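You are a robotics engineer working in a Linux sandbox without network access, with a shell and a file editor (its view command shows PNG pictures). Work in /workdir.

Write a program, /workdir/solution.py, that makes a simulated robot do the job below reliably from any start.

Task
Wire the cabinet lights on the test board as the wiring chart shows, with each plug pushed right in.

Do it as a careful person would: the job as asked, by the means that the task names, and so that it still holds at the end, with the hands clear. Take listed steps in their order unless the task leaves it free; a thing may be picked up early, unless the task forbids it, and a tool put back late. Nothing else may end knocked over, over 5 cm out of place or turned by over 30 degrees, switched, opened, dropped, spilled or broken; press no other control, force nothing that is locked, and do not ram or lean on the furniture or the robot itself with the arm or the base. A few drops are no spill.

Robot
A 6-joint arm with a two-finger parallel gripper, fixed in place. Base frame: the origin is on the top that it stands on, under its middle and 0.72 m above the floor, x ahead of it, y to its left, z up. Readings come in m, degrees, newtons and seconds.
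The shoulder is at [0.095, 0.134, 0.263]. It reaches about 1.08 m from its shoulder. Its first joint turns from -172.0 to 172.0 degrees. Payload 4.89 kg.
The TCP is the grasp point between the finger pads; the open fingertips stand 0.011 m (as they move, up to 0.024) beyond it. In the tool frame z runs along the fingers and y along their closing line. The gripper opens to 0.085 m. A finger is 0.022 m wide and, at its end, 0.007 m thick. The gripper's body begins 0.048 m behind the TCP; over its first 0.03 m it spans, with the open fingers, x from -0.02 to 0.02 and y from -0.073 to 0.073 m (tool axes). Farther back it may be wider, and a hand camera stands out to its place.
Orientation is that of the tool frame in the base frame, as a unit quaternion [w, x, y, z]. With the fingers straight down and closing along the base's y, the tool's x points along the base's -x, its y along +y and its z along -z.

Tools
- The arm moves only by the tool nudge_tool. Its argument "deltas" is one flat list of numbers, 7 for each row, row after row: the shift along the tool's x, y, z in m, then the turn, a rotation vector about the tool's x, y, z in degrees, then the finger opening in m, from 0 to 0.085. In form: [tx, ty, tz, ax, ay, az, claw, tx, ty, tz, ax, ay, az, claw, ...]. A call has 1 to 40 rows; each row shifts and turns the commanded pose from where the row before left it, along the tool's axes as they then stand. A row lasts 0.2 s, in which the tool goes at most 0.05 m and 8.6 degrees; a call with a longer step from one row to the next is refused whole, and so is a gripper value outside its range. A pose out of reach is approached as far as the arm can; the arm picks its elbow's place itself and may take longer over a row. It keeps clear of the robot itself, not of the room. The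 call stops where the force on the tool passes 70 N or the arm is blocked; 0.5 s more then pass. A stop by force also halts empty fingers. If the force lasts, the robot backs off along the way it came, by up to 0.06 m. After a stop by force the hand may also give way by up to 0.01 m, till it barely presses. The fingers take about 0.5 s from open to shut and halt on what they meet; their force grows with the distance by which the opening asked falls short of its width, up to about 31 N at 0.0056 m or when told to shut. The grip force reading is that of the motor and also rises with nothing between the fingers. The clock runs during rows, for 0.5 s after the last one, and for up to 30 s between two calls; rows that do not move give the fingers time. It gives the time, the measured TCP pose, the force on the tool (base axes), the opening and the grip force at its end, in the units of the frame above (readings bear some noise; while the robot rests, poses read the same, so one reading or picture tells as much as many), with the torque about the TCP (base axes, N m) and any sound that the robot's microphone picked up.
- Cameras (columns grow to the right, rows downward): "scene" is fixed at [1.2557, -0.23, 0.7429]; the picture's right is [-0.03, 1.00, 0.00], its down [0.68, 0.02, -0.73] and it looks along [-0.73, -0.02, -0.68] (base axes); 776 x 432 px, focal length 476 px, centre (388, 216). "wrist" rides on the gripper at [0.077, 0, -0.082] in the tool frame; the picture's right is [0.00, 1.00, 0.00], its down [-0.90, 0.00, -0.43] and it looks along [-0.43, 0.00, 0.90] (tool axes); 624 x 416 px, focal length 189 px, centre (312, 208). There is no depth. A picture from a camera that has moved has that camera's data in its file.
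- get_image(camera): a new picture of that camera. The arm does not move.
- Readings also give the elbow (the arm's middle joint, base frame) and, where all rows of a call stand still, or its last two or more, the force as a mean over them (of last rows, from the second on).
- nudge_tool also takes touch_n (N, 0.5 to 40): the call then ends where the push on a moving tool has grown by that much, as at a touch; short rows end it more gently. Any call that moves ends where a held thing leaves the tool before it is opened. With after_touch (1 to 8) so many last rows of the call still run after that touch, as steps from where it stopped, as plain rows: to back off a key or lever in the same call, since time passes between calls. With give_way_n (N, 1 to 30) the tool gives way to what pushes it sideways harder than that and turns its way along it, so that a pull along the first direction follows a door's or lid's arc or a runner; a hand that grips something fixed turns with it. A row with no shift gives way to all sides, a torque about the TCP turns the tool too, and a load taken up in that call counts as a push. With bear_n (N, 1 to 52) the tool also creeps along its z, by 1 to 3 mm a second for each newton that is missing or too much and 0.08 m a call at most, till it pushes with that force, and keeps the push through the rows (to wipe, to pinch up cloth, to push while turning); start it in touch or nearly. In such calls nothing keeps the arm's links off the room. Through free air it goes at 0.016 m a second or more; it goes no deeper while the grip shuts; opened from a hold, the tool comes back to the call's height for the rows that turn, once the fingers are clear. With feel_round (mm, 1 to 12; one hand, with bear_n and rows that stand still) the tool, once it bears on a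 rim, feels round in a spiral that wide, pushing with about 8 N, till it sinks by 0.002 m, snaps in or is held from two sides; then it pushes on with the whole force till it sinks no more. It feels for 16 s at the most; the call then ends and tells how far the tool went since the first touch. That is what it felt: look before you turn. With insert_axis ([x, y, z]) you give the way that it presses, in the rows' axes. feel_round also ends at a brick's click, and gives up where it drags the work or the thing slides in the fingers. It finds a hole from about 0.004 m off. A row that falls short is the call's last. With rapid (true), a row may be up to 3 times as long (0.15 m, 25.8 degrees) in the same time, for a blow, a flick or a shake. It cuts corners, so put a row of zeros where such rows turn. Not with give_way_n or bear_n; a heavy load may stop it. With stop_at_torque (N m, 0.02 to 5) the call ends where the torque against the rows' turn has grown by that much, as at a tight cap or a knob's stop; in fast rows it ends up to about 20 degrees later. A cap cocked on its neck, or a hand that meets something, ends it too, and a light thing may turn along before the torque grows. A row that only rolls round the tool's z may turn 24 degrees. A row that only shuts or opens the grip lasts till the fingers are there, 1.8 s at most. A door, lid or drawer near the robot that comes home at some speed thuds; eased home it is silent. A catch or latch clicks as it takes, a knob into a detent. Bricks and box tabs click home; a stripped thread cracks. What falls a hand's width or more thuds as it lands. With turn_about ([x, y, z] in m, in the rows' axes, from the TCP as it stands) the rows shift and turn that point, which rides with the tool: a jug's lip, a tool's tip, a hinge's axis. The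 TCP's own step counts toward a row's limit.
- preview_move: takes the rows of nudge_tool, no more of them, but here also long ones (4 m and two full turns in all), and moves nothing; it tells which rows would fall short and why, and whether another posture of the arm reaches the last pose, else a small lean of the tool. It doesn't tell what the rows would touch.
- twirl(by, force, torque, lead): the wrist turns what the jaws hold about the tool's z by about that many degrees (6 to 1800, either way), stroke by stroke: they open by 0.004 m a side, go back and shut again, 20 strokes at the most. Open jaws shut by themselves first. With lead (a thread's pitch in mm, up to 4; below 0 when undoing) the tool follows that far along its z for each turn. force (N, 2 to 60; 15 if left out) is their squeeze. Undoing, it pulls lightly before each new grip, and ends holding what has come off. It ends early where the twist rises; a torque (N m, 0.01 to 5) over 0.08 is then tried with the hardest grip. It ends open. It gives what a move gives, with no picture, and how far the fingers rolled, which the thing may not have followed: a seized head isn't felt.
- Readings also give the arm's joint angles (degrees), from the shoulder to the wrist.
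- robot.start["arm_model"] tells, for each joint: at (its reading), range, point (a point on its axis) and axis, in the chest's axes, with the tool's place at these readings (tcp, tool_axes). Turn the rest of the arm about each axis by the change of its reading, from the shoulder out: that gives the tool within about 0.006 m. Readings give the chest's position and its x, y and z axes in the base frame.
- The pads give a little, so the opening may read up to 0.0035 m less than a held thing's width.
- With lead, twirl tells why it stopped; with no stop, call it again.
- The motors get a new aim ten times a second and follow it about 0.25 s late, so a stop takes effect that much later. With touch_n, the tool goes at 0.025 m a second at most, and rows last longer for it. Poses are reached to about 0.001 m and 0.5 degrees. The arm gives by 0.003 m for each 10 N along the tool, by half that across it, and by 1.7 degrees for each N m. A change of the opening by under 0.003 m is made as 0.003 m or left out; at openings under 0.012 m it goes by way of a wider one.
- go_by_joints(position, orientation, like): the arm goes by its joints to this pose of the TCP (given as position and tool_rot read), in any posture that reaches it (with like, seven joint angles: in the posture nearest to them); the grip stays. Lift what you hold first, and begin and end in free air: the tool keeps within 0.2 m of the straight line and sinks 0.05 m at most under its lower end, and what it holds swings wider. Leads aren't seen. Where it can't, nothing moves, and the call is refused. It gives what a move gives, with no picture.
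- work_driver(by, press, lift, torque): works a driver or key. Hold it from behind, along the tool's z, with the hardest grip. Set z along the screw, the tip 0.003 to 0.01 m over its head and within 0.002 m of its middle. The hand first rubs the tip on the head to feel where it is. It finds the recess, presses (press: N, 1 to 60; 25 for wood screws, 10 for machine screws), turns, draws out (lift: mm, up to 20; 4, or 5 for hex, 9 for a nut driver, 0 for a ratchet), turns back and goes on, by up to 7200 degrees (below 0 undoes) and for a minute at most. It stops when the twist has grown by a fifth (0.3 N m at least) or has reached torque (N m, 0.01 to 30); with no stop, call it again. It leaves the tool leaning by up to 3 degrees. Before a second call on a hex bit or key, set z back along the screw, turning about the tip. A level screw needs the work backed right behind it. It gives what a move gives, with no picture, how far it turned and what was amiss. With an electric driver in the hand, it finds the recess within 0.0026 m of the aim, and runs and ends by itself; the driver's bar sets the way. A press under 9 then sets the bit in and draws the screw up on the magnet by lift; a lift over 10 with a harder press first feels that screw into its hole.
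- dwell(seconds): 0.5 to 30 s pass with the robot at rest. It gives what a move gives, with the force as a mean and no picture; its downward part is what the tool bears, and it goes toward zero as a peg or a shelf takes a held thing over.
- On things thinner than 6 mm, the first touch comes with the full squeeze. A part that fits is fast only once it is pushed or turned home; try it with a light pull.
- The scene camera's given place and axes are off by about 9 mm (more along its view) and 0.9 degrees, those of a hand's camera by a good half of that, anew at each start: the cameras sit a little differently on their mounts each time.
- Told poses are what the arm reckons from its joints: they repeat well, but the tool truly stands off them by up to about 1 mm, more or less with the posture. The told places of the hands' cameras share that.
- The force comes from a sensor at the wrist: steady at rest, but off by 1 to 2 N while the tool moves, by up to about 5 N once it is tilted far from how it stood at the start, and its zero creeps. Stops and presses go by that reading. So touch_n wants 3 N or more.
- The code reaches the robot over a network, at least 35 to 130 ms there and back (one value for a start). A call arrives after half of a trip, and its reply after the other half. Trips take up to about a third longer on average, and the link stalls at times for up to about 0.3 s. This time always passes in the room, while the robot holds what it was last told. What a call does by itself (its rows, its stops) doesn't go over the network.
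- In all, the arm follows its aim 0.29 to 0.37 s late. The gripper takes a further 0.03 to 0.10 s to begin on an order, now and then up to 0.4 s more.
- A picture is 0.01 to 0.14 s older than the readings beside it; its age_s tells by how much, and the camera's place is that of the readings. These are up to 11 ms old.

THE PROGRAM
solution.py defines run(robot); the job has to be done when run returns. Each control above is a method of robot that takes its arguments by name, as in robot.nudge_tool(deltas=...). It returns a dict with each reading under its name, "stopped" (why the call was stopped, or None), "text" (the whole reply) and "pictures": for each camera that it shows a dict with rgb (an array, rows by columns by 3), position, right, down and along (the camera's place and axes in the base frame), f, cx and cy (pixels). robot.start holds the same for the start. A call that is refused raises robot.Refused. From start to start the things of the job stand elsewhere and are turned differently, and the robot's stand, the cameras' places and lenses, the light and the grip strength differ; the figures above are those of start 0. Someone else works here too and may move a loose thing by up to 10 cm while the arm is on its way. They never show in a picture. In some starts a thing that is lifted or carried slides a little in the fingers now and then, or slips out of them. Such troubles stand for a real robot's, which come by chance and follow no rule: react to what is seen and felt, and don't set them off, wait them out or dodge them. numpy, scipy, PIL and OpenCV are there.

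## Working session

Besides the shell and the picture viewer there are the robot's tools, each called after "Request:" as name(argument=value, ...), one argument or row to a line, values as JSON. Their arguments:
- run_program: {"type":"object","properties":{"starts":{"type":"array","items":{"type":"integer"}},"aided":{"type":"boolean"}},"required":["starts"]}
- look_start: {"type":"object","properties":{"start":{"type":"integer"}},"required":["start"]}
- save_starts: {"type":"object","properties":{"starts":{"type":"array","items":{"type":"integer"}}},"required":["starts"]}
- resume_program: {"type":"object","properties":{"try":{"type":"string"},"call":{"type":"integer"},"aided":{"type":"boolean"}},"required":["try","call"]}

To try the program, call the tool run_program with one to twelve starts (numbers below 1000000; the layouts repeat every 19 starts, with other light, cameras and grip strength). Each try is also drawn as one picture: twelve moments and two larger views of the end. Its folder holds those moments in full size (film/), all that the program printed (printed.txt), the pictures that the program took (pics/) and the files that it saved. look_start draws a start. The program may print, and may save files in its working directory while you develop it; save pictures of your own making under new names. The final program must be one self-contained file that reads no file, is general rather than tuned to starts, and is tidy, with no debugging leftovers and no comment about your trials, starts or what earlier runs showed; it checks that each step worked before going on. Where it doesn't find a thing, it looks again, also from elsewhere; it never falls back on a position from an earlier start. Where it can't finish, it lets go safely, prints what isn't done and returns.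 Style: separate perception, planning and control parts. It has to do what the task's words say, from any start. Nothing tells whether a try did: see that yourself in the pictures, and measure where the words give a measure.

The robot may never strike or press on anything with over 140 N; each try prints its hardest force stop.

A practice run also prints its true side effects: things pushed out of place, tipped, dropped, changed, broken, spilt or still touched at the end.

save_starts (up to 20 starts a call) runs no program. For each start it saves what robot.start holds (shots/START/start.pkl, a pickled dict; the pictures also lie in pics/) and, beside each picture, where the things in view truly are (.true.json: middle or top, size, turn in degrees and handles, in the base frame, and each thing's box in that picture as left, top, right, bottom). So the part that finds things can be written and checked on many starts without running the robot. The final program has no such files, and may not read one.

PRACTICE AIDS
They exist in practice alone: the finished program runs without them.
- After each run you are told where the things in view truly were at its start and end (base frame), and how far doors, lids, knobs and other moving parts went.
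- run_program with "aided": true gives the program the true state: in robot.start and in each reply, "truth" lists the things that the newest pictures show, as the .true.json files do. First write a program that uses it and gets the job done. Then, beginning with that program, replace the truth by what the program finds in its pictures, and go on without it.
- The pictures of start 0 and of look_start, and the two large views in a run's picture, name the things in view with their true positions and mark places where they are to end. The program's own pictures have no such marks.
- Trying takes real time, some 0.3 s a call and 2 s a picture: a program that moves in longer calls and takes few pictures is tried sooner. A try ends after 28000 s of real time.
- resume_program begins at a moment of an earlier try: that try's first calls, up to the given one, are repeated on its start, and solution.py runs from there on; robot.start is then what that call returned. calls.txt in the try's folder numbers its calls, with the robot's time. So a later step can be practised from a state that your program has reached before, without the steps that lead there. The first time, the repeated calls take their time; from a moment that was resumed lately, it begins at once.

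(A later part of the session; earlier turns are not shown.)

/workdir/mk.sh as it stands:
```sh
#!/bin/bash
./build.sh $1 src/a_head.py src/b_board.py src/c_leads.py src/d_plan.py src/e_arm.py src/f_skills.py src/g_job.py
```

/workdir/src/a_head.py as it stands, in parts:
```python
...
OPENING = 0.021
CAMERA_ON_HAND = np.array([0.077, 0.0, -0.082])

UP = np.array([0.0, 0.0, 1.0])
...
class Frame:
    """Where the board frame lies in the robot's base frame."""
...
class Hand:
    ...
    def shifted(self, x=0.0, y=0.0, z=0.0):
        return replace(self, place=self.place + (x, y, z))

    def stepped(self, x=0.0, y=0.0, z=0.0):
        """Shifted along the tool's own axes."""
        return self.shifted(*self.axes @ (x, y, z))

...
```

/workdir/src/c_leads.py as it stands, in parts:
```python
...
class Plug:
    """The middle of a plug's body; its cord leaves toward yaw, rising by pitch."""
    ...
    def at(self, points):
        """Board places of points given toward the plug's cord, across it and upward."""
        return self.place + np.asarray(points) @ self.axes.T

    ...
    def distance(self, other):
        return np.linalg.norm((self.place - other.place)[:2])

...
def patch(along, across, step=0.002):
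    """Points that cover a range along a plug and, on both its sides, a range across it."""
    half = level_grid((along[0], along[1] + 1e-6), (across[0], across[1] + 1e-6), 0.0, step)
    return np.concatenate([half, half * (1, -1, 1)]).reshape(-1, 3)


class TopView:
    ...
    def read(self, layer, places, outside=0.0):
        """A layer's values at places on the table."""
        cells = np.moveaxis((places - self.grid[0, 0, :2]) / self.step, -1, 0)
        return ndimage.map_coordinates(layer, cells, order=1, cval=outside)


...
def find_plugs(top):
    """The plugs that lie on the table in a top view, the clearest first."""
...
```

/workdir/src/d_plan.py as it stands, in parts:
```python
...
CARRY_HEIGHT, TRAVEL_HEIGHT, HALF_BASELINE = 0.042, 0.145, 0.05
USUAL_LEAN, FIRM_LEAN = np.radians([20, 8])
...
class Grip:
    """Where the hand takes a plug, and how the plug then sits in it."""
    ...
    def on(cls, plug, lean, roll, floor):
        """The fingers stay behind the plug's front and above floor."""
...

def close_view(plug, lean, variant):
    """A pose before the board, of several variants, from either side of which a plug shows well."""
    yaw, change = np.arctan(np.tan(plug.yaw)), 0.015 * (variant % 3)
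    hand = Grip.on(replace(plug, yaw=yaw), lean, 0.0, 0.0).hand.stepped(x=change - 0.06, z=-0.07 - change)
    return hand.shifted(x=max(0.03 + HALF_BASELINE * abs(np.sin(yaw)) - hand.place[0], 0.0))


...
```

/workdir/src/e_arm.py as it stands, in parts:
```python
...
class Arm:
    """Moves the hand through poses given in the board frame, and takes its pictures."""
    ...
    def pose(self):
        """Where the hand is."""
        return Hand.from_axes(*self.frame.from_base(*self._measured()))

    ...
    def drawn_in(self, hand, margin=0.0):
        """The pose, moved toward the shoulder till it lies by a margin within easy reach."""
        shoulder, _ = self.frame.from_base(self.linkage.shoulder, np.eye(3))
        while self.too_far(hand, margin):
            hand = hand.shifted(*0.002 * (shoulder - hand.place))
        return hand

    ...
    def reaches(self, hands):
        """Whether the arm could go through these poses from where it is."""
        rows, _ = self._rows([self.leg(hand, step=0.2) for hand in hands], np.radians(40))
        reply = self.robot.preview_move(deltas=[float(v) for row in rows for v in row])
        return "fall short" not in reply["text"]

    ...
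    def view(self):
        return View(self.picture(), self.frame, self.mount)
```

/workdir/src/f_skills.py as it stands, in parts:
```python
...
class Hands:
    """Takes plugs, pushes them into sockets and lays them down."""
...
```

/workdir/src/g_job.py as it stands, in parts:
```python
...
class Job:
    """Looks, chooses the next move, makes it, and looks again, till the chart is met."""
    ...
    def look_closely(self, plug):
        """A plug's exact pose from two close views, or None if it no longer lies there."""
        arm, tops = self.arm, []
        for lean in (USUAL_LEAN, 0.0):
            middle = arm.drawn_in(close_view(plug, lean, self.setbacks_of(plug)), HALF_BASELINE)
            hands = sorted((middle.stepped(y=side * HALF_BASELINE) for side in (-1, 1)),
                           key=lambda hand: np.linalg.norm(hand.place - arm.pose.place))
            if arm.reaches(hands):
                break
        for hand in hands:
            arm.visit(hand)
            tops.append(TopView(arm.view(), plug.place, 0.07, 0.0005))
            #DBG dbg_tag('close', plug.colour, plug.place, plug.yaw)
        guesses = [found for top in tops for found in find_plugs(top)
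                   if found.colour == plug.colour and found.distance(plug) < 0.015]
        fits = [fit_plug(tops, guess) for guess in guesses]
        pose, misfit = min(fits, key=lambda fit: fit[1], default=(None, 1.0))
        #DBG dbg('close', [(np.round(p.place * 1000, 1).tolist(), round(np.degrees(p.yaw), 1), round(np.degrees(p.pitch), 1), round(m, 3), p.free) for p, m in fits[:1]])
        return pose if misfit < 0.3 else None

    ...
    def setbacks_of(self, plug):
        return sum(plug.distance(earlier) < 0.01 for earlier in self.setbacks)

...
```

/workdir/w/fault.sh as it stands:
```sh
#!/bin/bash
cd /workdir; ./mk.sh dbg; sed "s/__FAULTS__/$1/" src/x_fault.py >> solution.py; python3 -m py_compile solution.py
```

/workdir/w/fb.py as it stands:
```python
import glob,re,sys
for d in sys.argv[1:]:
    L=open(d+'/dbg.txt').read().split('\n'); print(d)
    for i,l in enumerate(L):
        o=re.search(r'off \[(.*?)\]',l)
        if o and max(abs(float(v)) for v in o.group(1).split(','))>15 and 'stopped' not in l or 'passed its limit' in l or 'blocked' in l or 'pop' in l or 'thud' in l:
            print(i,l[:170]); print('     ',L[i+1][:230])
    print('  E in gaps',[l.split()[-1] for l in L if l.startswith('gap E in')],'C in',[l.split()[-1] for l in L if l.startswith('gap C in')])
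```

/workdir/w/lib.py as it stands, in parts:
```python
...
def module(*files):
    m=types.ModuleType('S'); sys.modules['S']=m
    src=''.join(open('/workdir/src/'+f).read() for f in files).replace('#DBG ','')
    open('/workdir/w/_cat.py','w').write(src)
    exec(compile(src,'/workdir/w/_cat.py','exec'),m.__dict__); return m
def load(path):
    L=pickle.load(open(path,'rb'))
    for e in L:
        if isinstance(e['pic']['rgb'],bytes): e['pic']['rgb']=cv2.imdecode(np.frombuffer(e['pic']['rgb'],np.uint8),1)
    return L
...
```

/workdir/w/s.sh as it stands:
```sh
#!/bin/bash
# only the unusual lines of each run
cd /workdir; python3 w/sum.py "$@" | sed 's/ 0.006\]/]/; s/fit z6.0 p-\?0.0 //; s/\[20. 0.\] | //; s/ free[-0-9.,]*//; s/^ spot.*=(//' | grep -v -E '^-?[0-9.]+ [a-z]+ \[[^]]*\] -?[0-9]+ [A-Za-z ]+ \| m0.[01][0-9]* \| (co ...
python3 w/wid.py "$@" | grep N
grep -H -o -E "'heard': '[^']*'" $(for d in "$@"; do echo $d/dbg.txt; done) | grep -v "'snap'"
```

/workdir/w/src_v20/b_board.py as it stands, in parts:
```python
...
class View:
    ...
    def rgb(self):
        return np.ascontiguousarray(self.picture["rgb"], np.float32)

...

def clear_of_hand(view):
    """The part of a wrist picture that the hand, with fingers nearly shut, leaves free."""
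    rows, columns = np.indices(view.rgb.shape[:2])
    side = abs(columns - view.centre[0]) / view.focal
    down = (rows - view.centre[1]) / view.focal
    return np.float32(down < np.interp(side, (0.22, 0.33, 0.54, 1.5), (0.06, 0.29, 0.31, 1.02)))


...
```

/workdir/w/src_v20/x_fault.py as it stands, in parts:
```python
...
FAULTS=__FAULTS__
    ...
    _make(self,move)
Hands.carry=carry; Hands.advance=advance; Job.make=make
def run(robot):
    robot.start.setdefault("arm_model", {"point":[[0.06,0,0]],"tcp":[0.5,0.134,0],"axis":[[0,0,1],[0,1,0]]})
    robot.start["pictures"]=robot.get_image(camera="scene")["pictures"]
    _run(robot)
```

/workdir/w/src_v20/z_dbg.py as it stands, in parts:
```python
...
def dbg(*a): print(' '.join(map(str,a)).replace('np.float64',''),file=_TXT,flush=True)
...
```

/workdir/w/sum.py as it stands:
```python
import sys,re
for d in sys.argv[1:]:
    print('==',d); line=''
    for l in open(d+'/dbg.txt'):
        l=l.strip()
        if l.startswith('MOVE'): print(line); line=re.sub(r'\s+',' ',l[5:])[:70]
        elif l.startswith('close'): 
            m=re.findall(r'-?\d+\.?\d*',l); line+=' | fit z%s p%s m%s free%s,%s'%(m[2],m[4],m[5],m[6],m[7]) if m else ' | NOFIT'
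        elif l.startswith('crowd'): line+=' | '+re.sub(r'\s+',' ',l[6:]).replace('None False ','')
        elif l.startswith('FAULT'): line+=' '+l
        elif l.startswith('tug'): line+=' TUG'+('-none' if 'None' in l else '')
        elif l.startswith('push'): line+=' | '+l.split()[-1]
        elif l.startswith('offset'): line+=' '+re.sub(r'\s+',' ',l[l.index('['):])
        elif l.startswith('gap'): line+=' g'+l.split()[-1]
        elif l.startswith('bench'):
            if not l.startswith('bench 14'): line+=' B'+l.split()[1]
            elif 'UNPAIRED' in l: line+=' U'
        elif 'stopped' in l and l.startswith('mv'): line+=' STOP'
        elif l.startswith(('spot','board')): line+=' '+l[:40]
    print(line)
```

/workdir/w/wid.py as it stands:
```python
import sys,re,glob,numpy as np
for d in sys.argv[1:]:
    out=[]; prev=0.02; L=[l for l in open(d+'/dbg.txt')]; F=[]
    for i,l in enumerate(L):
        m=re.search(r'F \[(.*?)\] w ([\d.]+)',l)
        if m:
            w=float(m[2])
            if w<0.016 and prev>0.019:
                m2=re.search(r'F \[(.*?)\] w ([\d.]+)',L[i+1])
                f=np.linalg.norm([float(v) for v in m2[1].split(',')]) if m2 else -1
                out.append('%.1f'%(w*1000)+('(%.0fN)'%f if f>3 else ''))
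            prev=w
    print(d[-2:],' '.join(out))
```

```bash
cd /workdir; python3 - <<'E'
def sub(f,a,b):
    s=open('src/'+f).read(); assert s.count(a)==1,(f,a,s.count(a)); open('src/'+f,'w').write(s.replace(a,b))
sub('a_head.py','CAMERA_ON_HAND = np.array([0.077, 0.0, -0.082])','''CAMERA_ON_HAND = np.array([0.077, 0.0, -0.082])
CAMERA_AXES = np.array([(0.0, 1.0, 0.0), (-0.90, 0.0, -0.43), (-0.43, 0.0, 0.90)]).T''')
sub('b_board.py','''def clear_of_hand(view):
    """The part of a wrist picture that the hand, with fingers nearly shut, leaves free."""
    rows, columns = np.indices(view.rgb.shape[:2])
    side = abs(columns - view.centre[0]) / view.focal
    down = (rows - view.centre[1]) / view.focal
    return np.float32(down < np.interp(side, (0.22, 0.33, 0.54, 1.5), (0.06, 0.29, 0.31, 1.02)))
''','''def past_hand(right, down):
    """Which of the wrist camera's lines of sight pass the hand with its fingers nearly shut."""
    return down < np.interp(abs(right), (0.22, 0.33, 0.54, 1.5), (0.06, 0.29, 0.31, 1.02))


def clear_of_hand(view):
    """The part of a wrist picture that the hand leaves free."""
    rows, columns = np.indices(view.rgb.shape[:2])
    return np.float32(past_hand((columns - view.centre[0]) / view.focal, (rows - view.centre[1]) / view.focal))
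''')
sub('d_plan.py','''def close_view(plug, lean, variant):
    """A pose before the board, of several variants, from either side of which a plug shows well."""
    yaw, change = np.arctan(np.tan(plug.yaw)), 0.015 * (variant % 3)
    hand = Grip.on(replace(plug, yaw=yaw), lean, 0.0, 0.0).hand.stepped(x=change - 0.06, z=-0.07 - change)
    return hand.shifted(x=max(0.03 + HALF_BASELINE * abs(np.sin(yaw)) - hand.place[0], 0.0))
''','''def close_views(plug, variant):
    """Pairs of poses before the board for a close look at a plug, the best pair first."""
    along, change = np.arctan(np.tan(plug.yaw)), 0.015 * (variant % 3)
    for yaw, lean in ((along, USUAL_LEAN), (along, 0.0), (along + np.pi, 0.0)):
        hand = Grip.on(replace(plug, yaw=yaw), lean, 0.0, 0.0).hand.stepped(x=change - 0.06, z=-0.07 - change)
        hand = hand.shifted(x=max(0.03 + HALF_BASELINE * abs(np.sin(yaw)) - hand.place[0], 0.0))
        yield [hand.stepped(y=side * HALF_BASELINE) for side in (-1, 1)]


def shows_whole(hand, plug):
    """Whether the wrist camera would see a plug from its pin to its cord at this pose."""
    points = plug.at(patch((-0.028, 0.036), (0.008, 0.008), 0.016))
    right, down, depth = (((points - hand.place) @ hand.axes - CAMERA_ON_HAND) @ CAMERA_AXES).T
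    return past_hand(right / depth, down / depth).all()
''')
sub('g_job.py','''        for lean in (USUAL_LEAN, 0.0):
            middle = arm.drawn_in(close_view(plug, lean, self.setbacks_of(plug)), HALF_BASELINE)
            hands = sorted((middle.stepped(y=side * HALF_BASELINE) for side in (-1, 1)),
                           key=lambda hand: np.linalg.norm(hand.place - arm.pose.place))
            if arm.reaches(hands):
                break
''','''        for pair in close_views(plug, self.setbacks_of(plug)):
            shift = max((arm.drawn_in(hand).place - hand.place for hand in pair), key=np.linalg.norm)
            hands = sorted((hand.shifted(*shift) for hand in pair),
                           key=lambda hand: np.linalg.norm(hand.place - arm.pose.place))
            if all(shows_whole(hand, plug) for hand in hands) and arm.reaches(hands):
                break
''')
sub('g_job.py','''        guesses = [found for top in tops for found in find_plugs(top)
                   if found.colour == plug.colour and found.distance(plug) < 0.015]
''','''        guesses = [found for top in tops for found in find_plugs(top) if found.colour == plug.colour
                   and found.distance(plug) < 0.015 and np.cos(found.yaw - plug.yaw) > 0.5]
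''')
sub('g_job.py','''or None if it no longer lies there."""''','''or None if it does not lie as expected."""''')
E
./mk.sh dbg; cat > w/cv.py <<'E'
from lib import *
from collections import Counter
S=module('a_head.py','b_board.py','c_leads.py','d_plan.py','e_arm.py')
class R: start=pickle.load(open('shots/0/start.pkl','rb'))
a=S.Arm(R); C=Counter()
def choose(plug,var):
    for i,pair in enumerate(S.close_views(plug,var)):
        shift=max((a.drawn_in(h).place-h.place for h in pair),key=np.linalg.norm); hands=[h.shifted(*shift) for h in pair]
        if all(S.shows_whole(h,plug) for h in hands): return i,shift,hands
    return 3,shift,hands
for d in sorted(glob.glob('runs/01[5-7]_*')+glob.glob('runs/02*')):
    L=pickle.load(open(d+'/log.pkl','rb')); a.frame=S.Frame(*L[-1]['frame']); last=None
    for k,e in enumerate(L):
        t=e['tag']
        if t and t[0]=='close' and last!=k-1:
            last=k; p=S.Plug(t[1],np.array(t[2]),t[3])
            for var in (0,1,2):
                i,sh,hs=choose(p,var); C[var,i]+=1
                if i>1 or var==0 and (i or np.linalg.norm(sh)>0.09): print(d[5:],k,var,i,p.place[:2],round(np.degrees(p.yaw)),sh,hs[0].place,hs[1].place)
print(sorted(C.items()))
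E
python3 w/cv.py
```

```text
015_start54 40 0 1 [0.112 0.285] 30 [-0.012 -0.033  0.006] [0.18  0.24  0.102] [0.13  0.326 0.102]
015_start57 59 0 1 [ 0.149 -0.339] -45 [-0.     0.002  0.   ] [ 0.158 -0.418  0.096] [ 0.229 -0.347  0.096]
015_start57 62 0 1 [ 0.169 -0.336] -30 [-0.001  0.004  0.001] [ 0.198 -0.408  0.096] [ 0.248 -0.321  0.096]
015_start57 65 0 1 [ 0.19  -0.369] -30 [-0.012  0.04   0.007] [ 0.209 -0.404  0.103] [ 0.259 -0.318  0.103]
016_start63 32 0 1 [0.102 0.293] 15 [-0.007 -0.021  0.004] [0.169 0.24  0.099] [0.144 0.336 0.099]
016_start74 56 0 1 [0.122 0.152] 45 [0. 0. 0.] [0.202 0.162 0.096] [0.131 0.233 0.096]
017_start58 35 0 0 [0.112 0.309] -8 [-0.034 -0.094  0.019] [0.162 0.154 0.092] [0.175 0.253 0.092]
017_start65 24 0 0 [0.167 0.263] 0 [-0.056 -0.114  0.024] [0.202 0.099 0.097] [0.202 0.199 0.097]
017_start65 63 0 1 [0.157 0.105] 52 [0. 0. 0.] [0.235 0.125 0.096] [0.156 0.186 0.096]
017_start82 32 0 1 [0.1   0.292] 15 [-0.006 -0.018  0.003] [0.169 0.242 0.099] [0.143 0.339 0.099]
021_start76 59 0 1 [ 0.149 -0.347] -38 [-0.003  0.011  0.002] [ 0.166 -0.415  0.097] [ 0.227 -0.336  0.097]
021_start76 62 0 1 [ 0.181 -0.371] -45 [-0.01   0.04   0.007] [ 0.18  -0.411  0.103] [ 0.251 -0.34   0.103]
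021_start76 66 0 1 [ 0.153 -0.311] -75 [0. 0. 0.] [ 0.121 -0.386  0.096] [ 0.218 -0.36   0.096]
021_start76 69 0 1 [ 0.153 -0.312] -75 [0. 0. 0.] [ 0.121 -0.386  0.096] [ 0.218 -0.36   0.096]
021_start76 72 0 1 [ 0.153 -0.312] -75 [0. 0. 0.] [ 0.121 -0.386  0.096] [ 0.218 -0.36   0.096]
021_start76 75 0 1 [ 0.163 -0.355] -90 [-0.004  0.014  0.003] [ 0.109 -0.405  0.098] [ 0.209 -0.405  0.098]
021_start78 47 0 0 [0.013 0.301] 0 [-0.027 -0.089  0.018] [0.077 0.162 0.091] [0.077 0.262 0.091]
021_start78 69 0 0 [0.013 0.303] 0 [-0.028 -0.091  0.018] [0.077 0.162 0.092] [0.077 0.262 0.092]
021_start78 72 0 0 [0.015 0.303] 0 [-0.028 -0.091  0.018] [0.078 0.162 0.092] [0.078 0.262 0.092]
021_start78 78 0 0 [0.015 0.303] 0 [-0.028 -0.091  0.018] [0.078 0.162 0.092] [0.078 0.262 0.092]
021_start91 65 0 0 [0.119 0.255] 0 [-0.039 -0.088  0.019] [0.172 0.117 0.092] [0.172 0.217 0.092]
021_start91 86 0 0 [0.017 0.3  ] 0 [-0.028 -0.089  0.018] [0.081 0.161 0.091] [0.081 0.261 0.091]
021_start91 89 0 0 [0.017 0.301] 0 [-0.028 -0.091  0.018] [0.08  0.16  0.092] [0.08  0.26  0.092]
021_start91 95 0 0 [0.017 0.301] 0 [-0.028 -0.091  0.018] [0.08  0.161 0.092] [0.08  0.261 0.092]
022_start84 20 0 0 [0.166 0.262] 0 [-0.056 -0.114  0.024] [0.202 0.098 0.097] [0.202 0.198 0.097]
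022_start95 59 0 1 [ 0.147 -0.343] -45 [-0.001  0.004  0.001] [ 0.156 -0.42   0.096] [ 0.227 -0.349  0.096]
022_start95 62 0 1 [ 0.169 -0.34 ] -30 [-0.001  0.005  0.001] [ 0.197 -0.409  0.097] [ 0.247 -0.323  0.097]
022_start95 65 0 1 [ 0.19 -0.37] -30 [-0.012  0.04   0.007] [ 0.209 -0.406  0.103] [ 0.259 -0.319  0.103]
[((0, 0), 483), ((0, 1), 17), ((1, 0), 481), ((1, 1), 19), ((2, 0), 480), ((2, 1), 20)]
```

```bash
cd /workdir; python3 - <<'E'
import pickle
M=pickle.load(open('shots/0/start.pkl','rb'))['arm_model']
import numpy as np
M={k:np.array(M[k]).tolist() for k in ('point','axis','tcp')}
s=open('src/x_fault.py').read()
s=s.replace('''{"point":[[0.06,0,0]],"tcp":[0.5,0.134,0],"axis":[[0,0,1],[0,1,0]]}''',repr(M))
s=s.replace('''Hands.carry=carry;''','''_gap=Job.gap_at
def gap_at(self,socket):
    g=_gap(self,socket); _n['gap']+=1
    if FAULTS.get(_n['carry'])=='blind' and not _n['blind',_n['carry']] or _n['gap']==FAULTS.get('blind_at'):
        _n['blind',_n['carry']]=1; dbg('FAULT blind'); return None
    return g
Job.gap_at=gap_at
Hands.carry=carry;''')
open('src/x_fault.py','w').write(s)
E
w/fault.sh "{1:'blind',4:'blind',6:'push',8:'mouth',10:'drop',13:'flip','blind_at':24}"
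```

```text
(no output)
```

Request:
resume_program(
  try="runs/022_start84",
  call=1,
)

```text
start 84: the program ran to its end; ended at 2196 s after 1233 calls; force stops 2, the hardest at 111 N; side effects: none; picture: runs/023_start84/film.png
truly, at the start (base frame, m): white lead middle [0.459, 0.245, 0.002]; white plug middle [0.392, 0.177, 0.006], turned 117.0 degrees; white plug middle [0.365, 0.23, 0.006], turned 117.0 degrees; white lead middle [0.415, 0.35, 0.002]; white plug middle [0.349, 0.282, 0.006], turned 118.0 degrees; white plug middle [0.321, 0.335, 0.006], turned 118.0 degrees; white lead middle [0.445, 0.415, 0.004]; white plug middle [0.352, 0.432, 0.006], turned 59.0 degrees; white plug middle [0.38, 0.486, 0.006], turned 61.0 degrees; black lead middle [0.421, 0.559, 0.002]; black plug middle [0.327, 0.542, 0.006], turned 82.0 degrees; black plug middle [0.336, 0.602, 0.006], turned 82.0 degrees; blue lead middle [0.424, 0.655, 0.002]; blue plug middle [0.327, 0.656, 0.006], turned 72.0 degrees; blue plug middle [0.346, 0.713, 0.006], turned 72.0 degrees; white lead middle [0.498, 0.694, 0.003]
truly, at the end (base frame, m): white lead middle [0.342, 0.218, 0.014]; white plug middle [0.253, 0.189, 0.027], turned 90.0 degrees; white plug middle [0.253, 0.246, 0.026], turned 90.0 degrees; white lead middle [0.342, 0.313, 0.014]; white plug middle [0.253, 0.284, 0.026], turned 90.0 degrees; white plug middle [0.253, 0.341, 0.026], turned 90.0 degrees; white lead middle [0.337, 0.453, 0.011]; white plug middle [0.253, 0.379, 0.025], turned 90.0 degrees; white plug middle [0.253, 0.528, 0.026], turned 89.0 degrees; black lead middle [0.3, 0.623, 0.037]; black plug middle [0.253, 0.566, 0.026], turned 90.0 degrees; black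 plug middle [0.291, 0.552, 0.006], turned 101.0 degrees; blue lead middle [0.34, 0.665, 0.012]; blue plug middle [0.251, 0.604, 0.026], turned 91.0 degrees; blue plug middle [0.251, 0.715, 0.026], turned 90.0 degrees; white lead middle [0.338, 0.718, 0.014]
Not done: black lead POWER SUPPLY out - DIMMER power
```

```bash
cd /workdir; w/s.sh runs/023_start84 | cut -c1-190; grep -n "FAULT" runs/023_start84/dbg.txt; python3 w/fb.py runs/023_start84 | cut -c1-200
```

```text
== runs/023_start84
0 B6 B10
0.0 white [ 0.125 -0.354] 22 B out | m0.065 | [20. 0.] FAULT blind | in [0.2 0.3 0.5] g-0.22 FAULT blind
-6.0 white [ 0.011 -0.335] 0 B out | fit z22.8 p10.2 m0.061 g-0.06
-6.0 white [0.153 0.337] -75 E in | m0.077 | [15. 7.] FAULT blind | in [1.3 0.4 0.7] g-0.6 FAULT blind
-6.0 white [0.017 0.299] 0 E in | fit z22.4 p7.6 m0.1 g-0.28
-6.0 white [ 0.09 -0.158] 45 A in | m0.049 | [20. 0.] FAULT push | jammed [18.3 -0.1 38.1] g5.14 g-0.11
-6.0 white [ 0.106 -0.308] 45 B in | m0.06 | [20. 0.] FAULT mouth
1.0 black [ 0.086 -0.044] -8 POWER SUPPLY out | m0.128 | [20. 0.] FAULT drop
3.0 blue [0.088 0.069] -15 DIMMER sensor | m0.071 | [20. 0.] FAULT flip
3.0 white [0.127 0.081] 0 DIMMER stove | m0.059 | cord across False [8. 0.] TUG STOP
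-5.0 white [0.169 0.085] 45 DIMMER stove | m0.043 | cord beside False [8. 0.] | in [-0.9 0.2 -0.2] g-0.15 g-0.66 g-0.26 g-0.25 g-0.1 g-0.39 g-0.21 g0.05 FAULT blind B13 B13 B13 B13 B13 B13 B
3.0 black [ 0.094 -0.108] 7 DIMMER power | m0.159 | cord across False [8. 0.] TUG STOP B13 B13 B13 B13 B13 B13 B13 B13 B13 B13 TUG STOP B13 B13 B13 B13 B13 B13 TUG STOP B13 B13 B13 B13 B13
-6.0 black [ 0.257 -0.017] 120 DIMMER power | m0.234 | [20. 0.] STOP STOP
-6.0 black [ 0.202 -0.026] 75 DIMMER power | m0.119 | [20. 0.] STOP STOP
-6.0 black [ 0.194 -0.037] 60 DIMMER power | m0.131 | [20. 0.] STOP STOP
-6.0 black [ 0.188 -0.042] 52 DIMMER power | m0.145 | [20. 0.] STOP STOP
-6.0 black [ 0.185 -0.048] 45 DIMMER power | m0.135 | [20. 0.] STOP
-6.0 black [ 0.175 -0.054] 38 DIMMER power | m0.122 | [20. 0.] STOP STOP
-6.0 black [ 0.167 -0.057] 30 DIMMER power | m0.137 | [20. 0.] STOP
-6.0 black [ 0.165 -0.06] 30 DIMMER power | m0.126 | [20. 0.] STOP
-6.0 black [ 0.155 -0.064] 22 DIMMER power | m0.124 | [20. 0.] STOP
-6.0 black [ 0.157 -0.067] 22 DIMMER power | m0.136 | [20. 0.] STOP
-6.0 black [ 0.157 -0.069] 22 DIMMER power | m0.159 | [20. 0.] TUG STOP
-6.0 black [ 0.19 -0.021] 67 DIMMER power | m0.129 | [20. 0.] STOP
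-6.0 black [ 0.188 -0.027] 60 DIMMER power | m0.141 | [20. 0.] STOP
-6.0 black [ 0.19 -0.033] 60 DIMMER power | m0.118 | [20. 0.] STOP STOP
-6.0 black [ 0.188 -0.038] 52 DIMMER power | m0.121 | [20. 0.] STOP
-6.0 black [ 0.19 -0.043] 60 DIMMER power | m0.138 | [20. 0.] TUG STOP
-6.0 black [0.192 0.014] 83 DIMMER power | m0.113 | [20. 0.] STOP
-6.0 black [0.202 0.003] 75 DIMMER power | m0.123 | [20. 0.] STOP
-6.0 black [ 0.19 -0.004] 60 DIMMER power | m0.133 | [20. 0.] STOP
-6.0 black [ 0.19 -0.012] 60 DIMMER power | m0.132 | [20. 0.] TUG STOP
-6.0 black [0.196 0.048] 97 DIMMER power | m0.127 | [20. 0.] STOP
-6.0 black [0.192 0.036] 60 DIMMER power | m0.115 | [20. 0.] STOP
-6.0 black [0.188 0.024] 52 DIMMER power | m0.126 | [20. 0.] STOP
-6.0 black [0.188 0.02] 52 DIMMER power | m0.141 | [20. 0.] TUG STOP
-6.0 black [0.208 0.053] 83 DIMMER power | m0.092 | [20. 0.] STOP STOP
-6.0 black [0.188 0.027] 45 DIMMER power | m0.132 | [20. 0.] STOP
-6.0 black [0.187 0.021] 45 DIMMER power | m0.131 | [20. 0.] STOP
-6.0 black [0.183 0.013] 38 DIMMER power | m0.127 | [20. 0.] STOP STOP
-6.0 black [0.173 0.007] 30 DIMMER power | m0.139 | [20. 0.] STOP
-6.0 black [0.167 0.005] 15 DIMMER power | m0.159 | in [-0.6 0.1 0.1] g12.65 g-0.1 B15 gNone
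6.0 black [ 0.025 -0.033] 15 POWER SUPPLY out | m0.168 | plug False [8. 0.] TUG STOP
84 12.1 12.1 12.1 12.4 12.1 12.1 0.0 12.1(9N) 12.1 12.1 0.0 12.1 12.1 0.0 12.1 12.1 12.1 12.1 12.1 12.1 12.1 15.7 12.1(3N) 12.1 12.1 12.1 12.1(3N) 12.1(4N) 12.1(3N) 12.1(4N) 12.1(4N) 12.1(3N
runs/023_start84/dbg.txt:'heard': 'pop'
runs/023_start84/dbg.txt:'heard': 'pop'
35:FAULT blind
52:FAULT blind
137:FAULT blind
153:FAULT blind
209:FAULT push
286:FAULT mouth
335:FAULT drop
413:FAULT flip
583:FAULT blind
runs/023_start84
682   mv t872.0 [66.2, -185.1, 106.6] ylr 35.1 -0.6 -0.9 off [-105.8, 164.9, -76.4] F [-1.3, 12.5, -23.6] w 0.0265 stopped in row 4: the force on the tool passed its limit at
        mv t874.5 [65.8, -186.1, 103.2] ylr 0.9 0.3 -0.3 off [-106.2, 163.9, -79.8] F [-1.1, 5.8, -10.1] w 0.022 stopped in row 7: the force on the tool changed by as much as was asked; the commanded 
686   mv t878.3 [99.2, -147.8, 134.0] ylr 1.5 2.4 -2.1 off [-72.8, -47.8, -49.0] F [-7.2, 2.4, -11.8] w 0.0216 stopped in row 5: the force on the tool passed its limit at 89 
        mv t879.9 [98.8, -146.0, 131.3] ylr 0.3 0.9 -0.5 off [-73.2, -46.0, -51.7] F [-4.3, 0.5, -5.7] w 0.0216 stopped in row 3: the force on the tool changed by as much as was asked; the commanded p
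690   mv t884.7 [173.9, 179.8, 187.9] ylr -0.4 -0.5 0.1 off [1.9, -0.2, 4.9] F [1.6, 0.2, 0.0] w 0.0216  {'heard': 'pop'}
        mv t889.3 [172.4, 180.0, 183.0] ylr 0.2 -0.0 0.5 off [0.4, 0.0, 0.0] F [1.4, -0.0, -0.3] w 0.0216  
1375   mv t2091.2 [42.6, -18.8, 53.5] ylr -0.0 19.9 0.0 off [0.7, 0.0, 5.4] F [1.8, 0.6, 0.6] w 0.0121 stopped in row 7: the force on the tool changed by as much as was asked;
        mv t2093.0 [185.4, 14.9, 54.2] ylr 27.2 20.3 -0.1 off [0.2, -0.4, 0.7] F [1.9, 1.0, 0.7] w 0.0121  
  E in gaps ['-0.6', '-0.28', '-0.66'] C in ['0.05']
```

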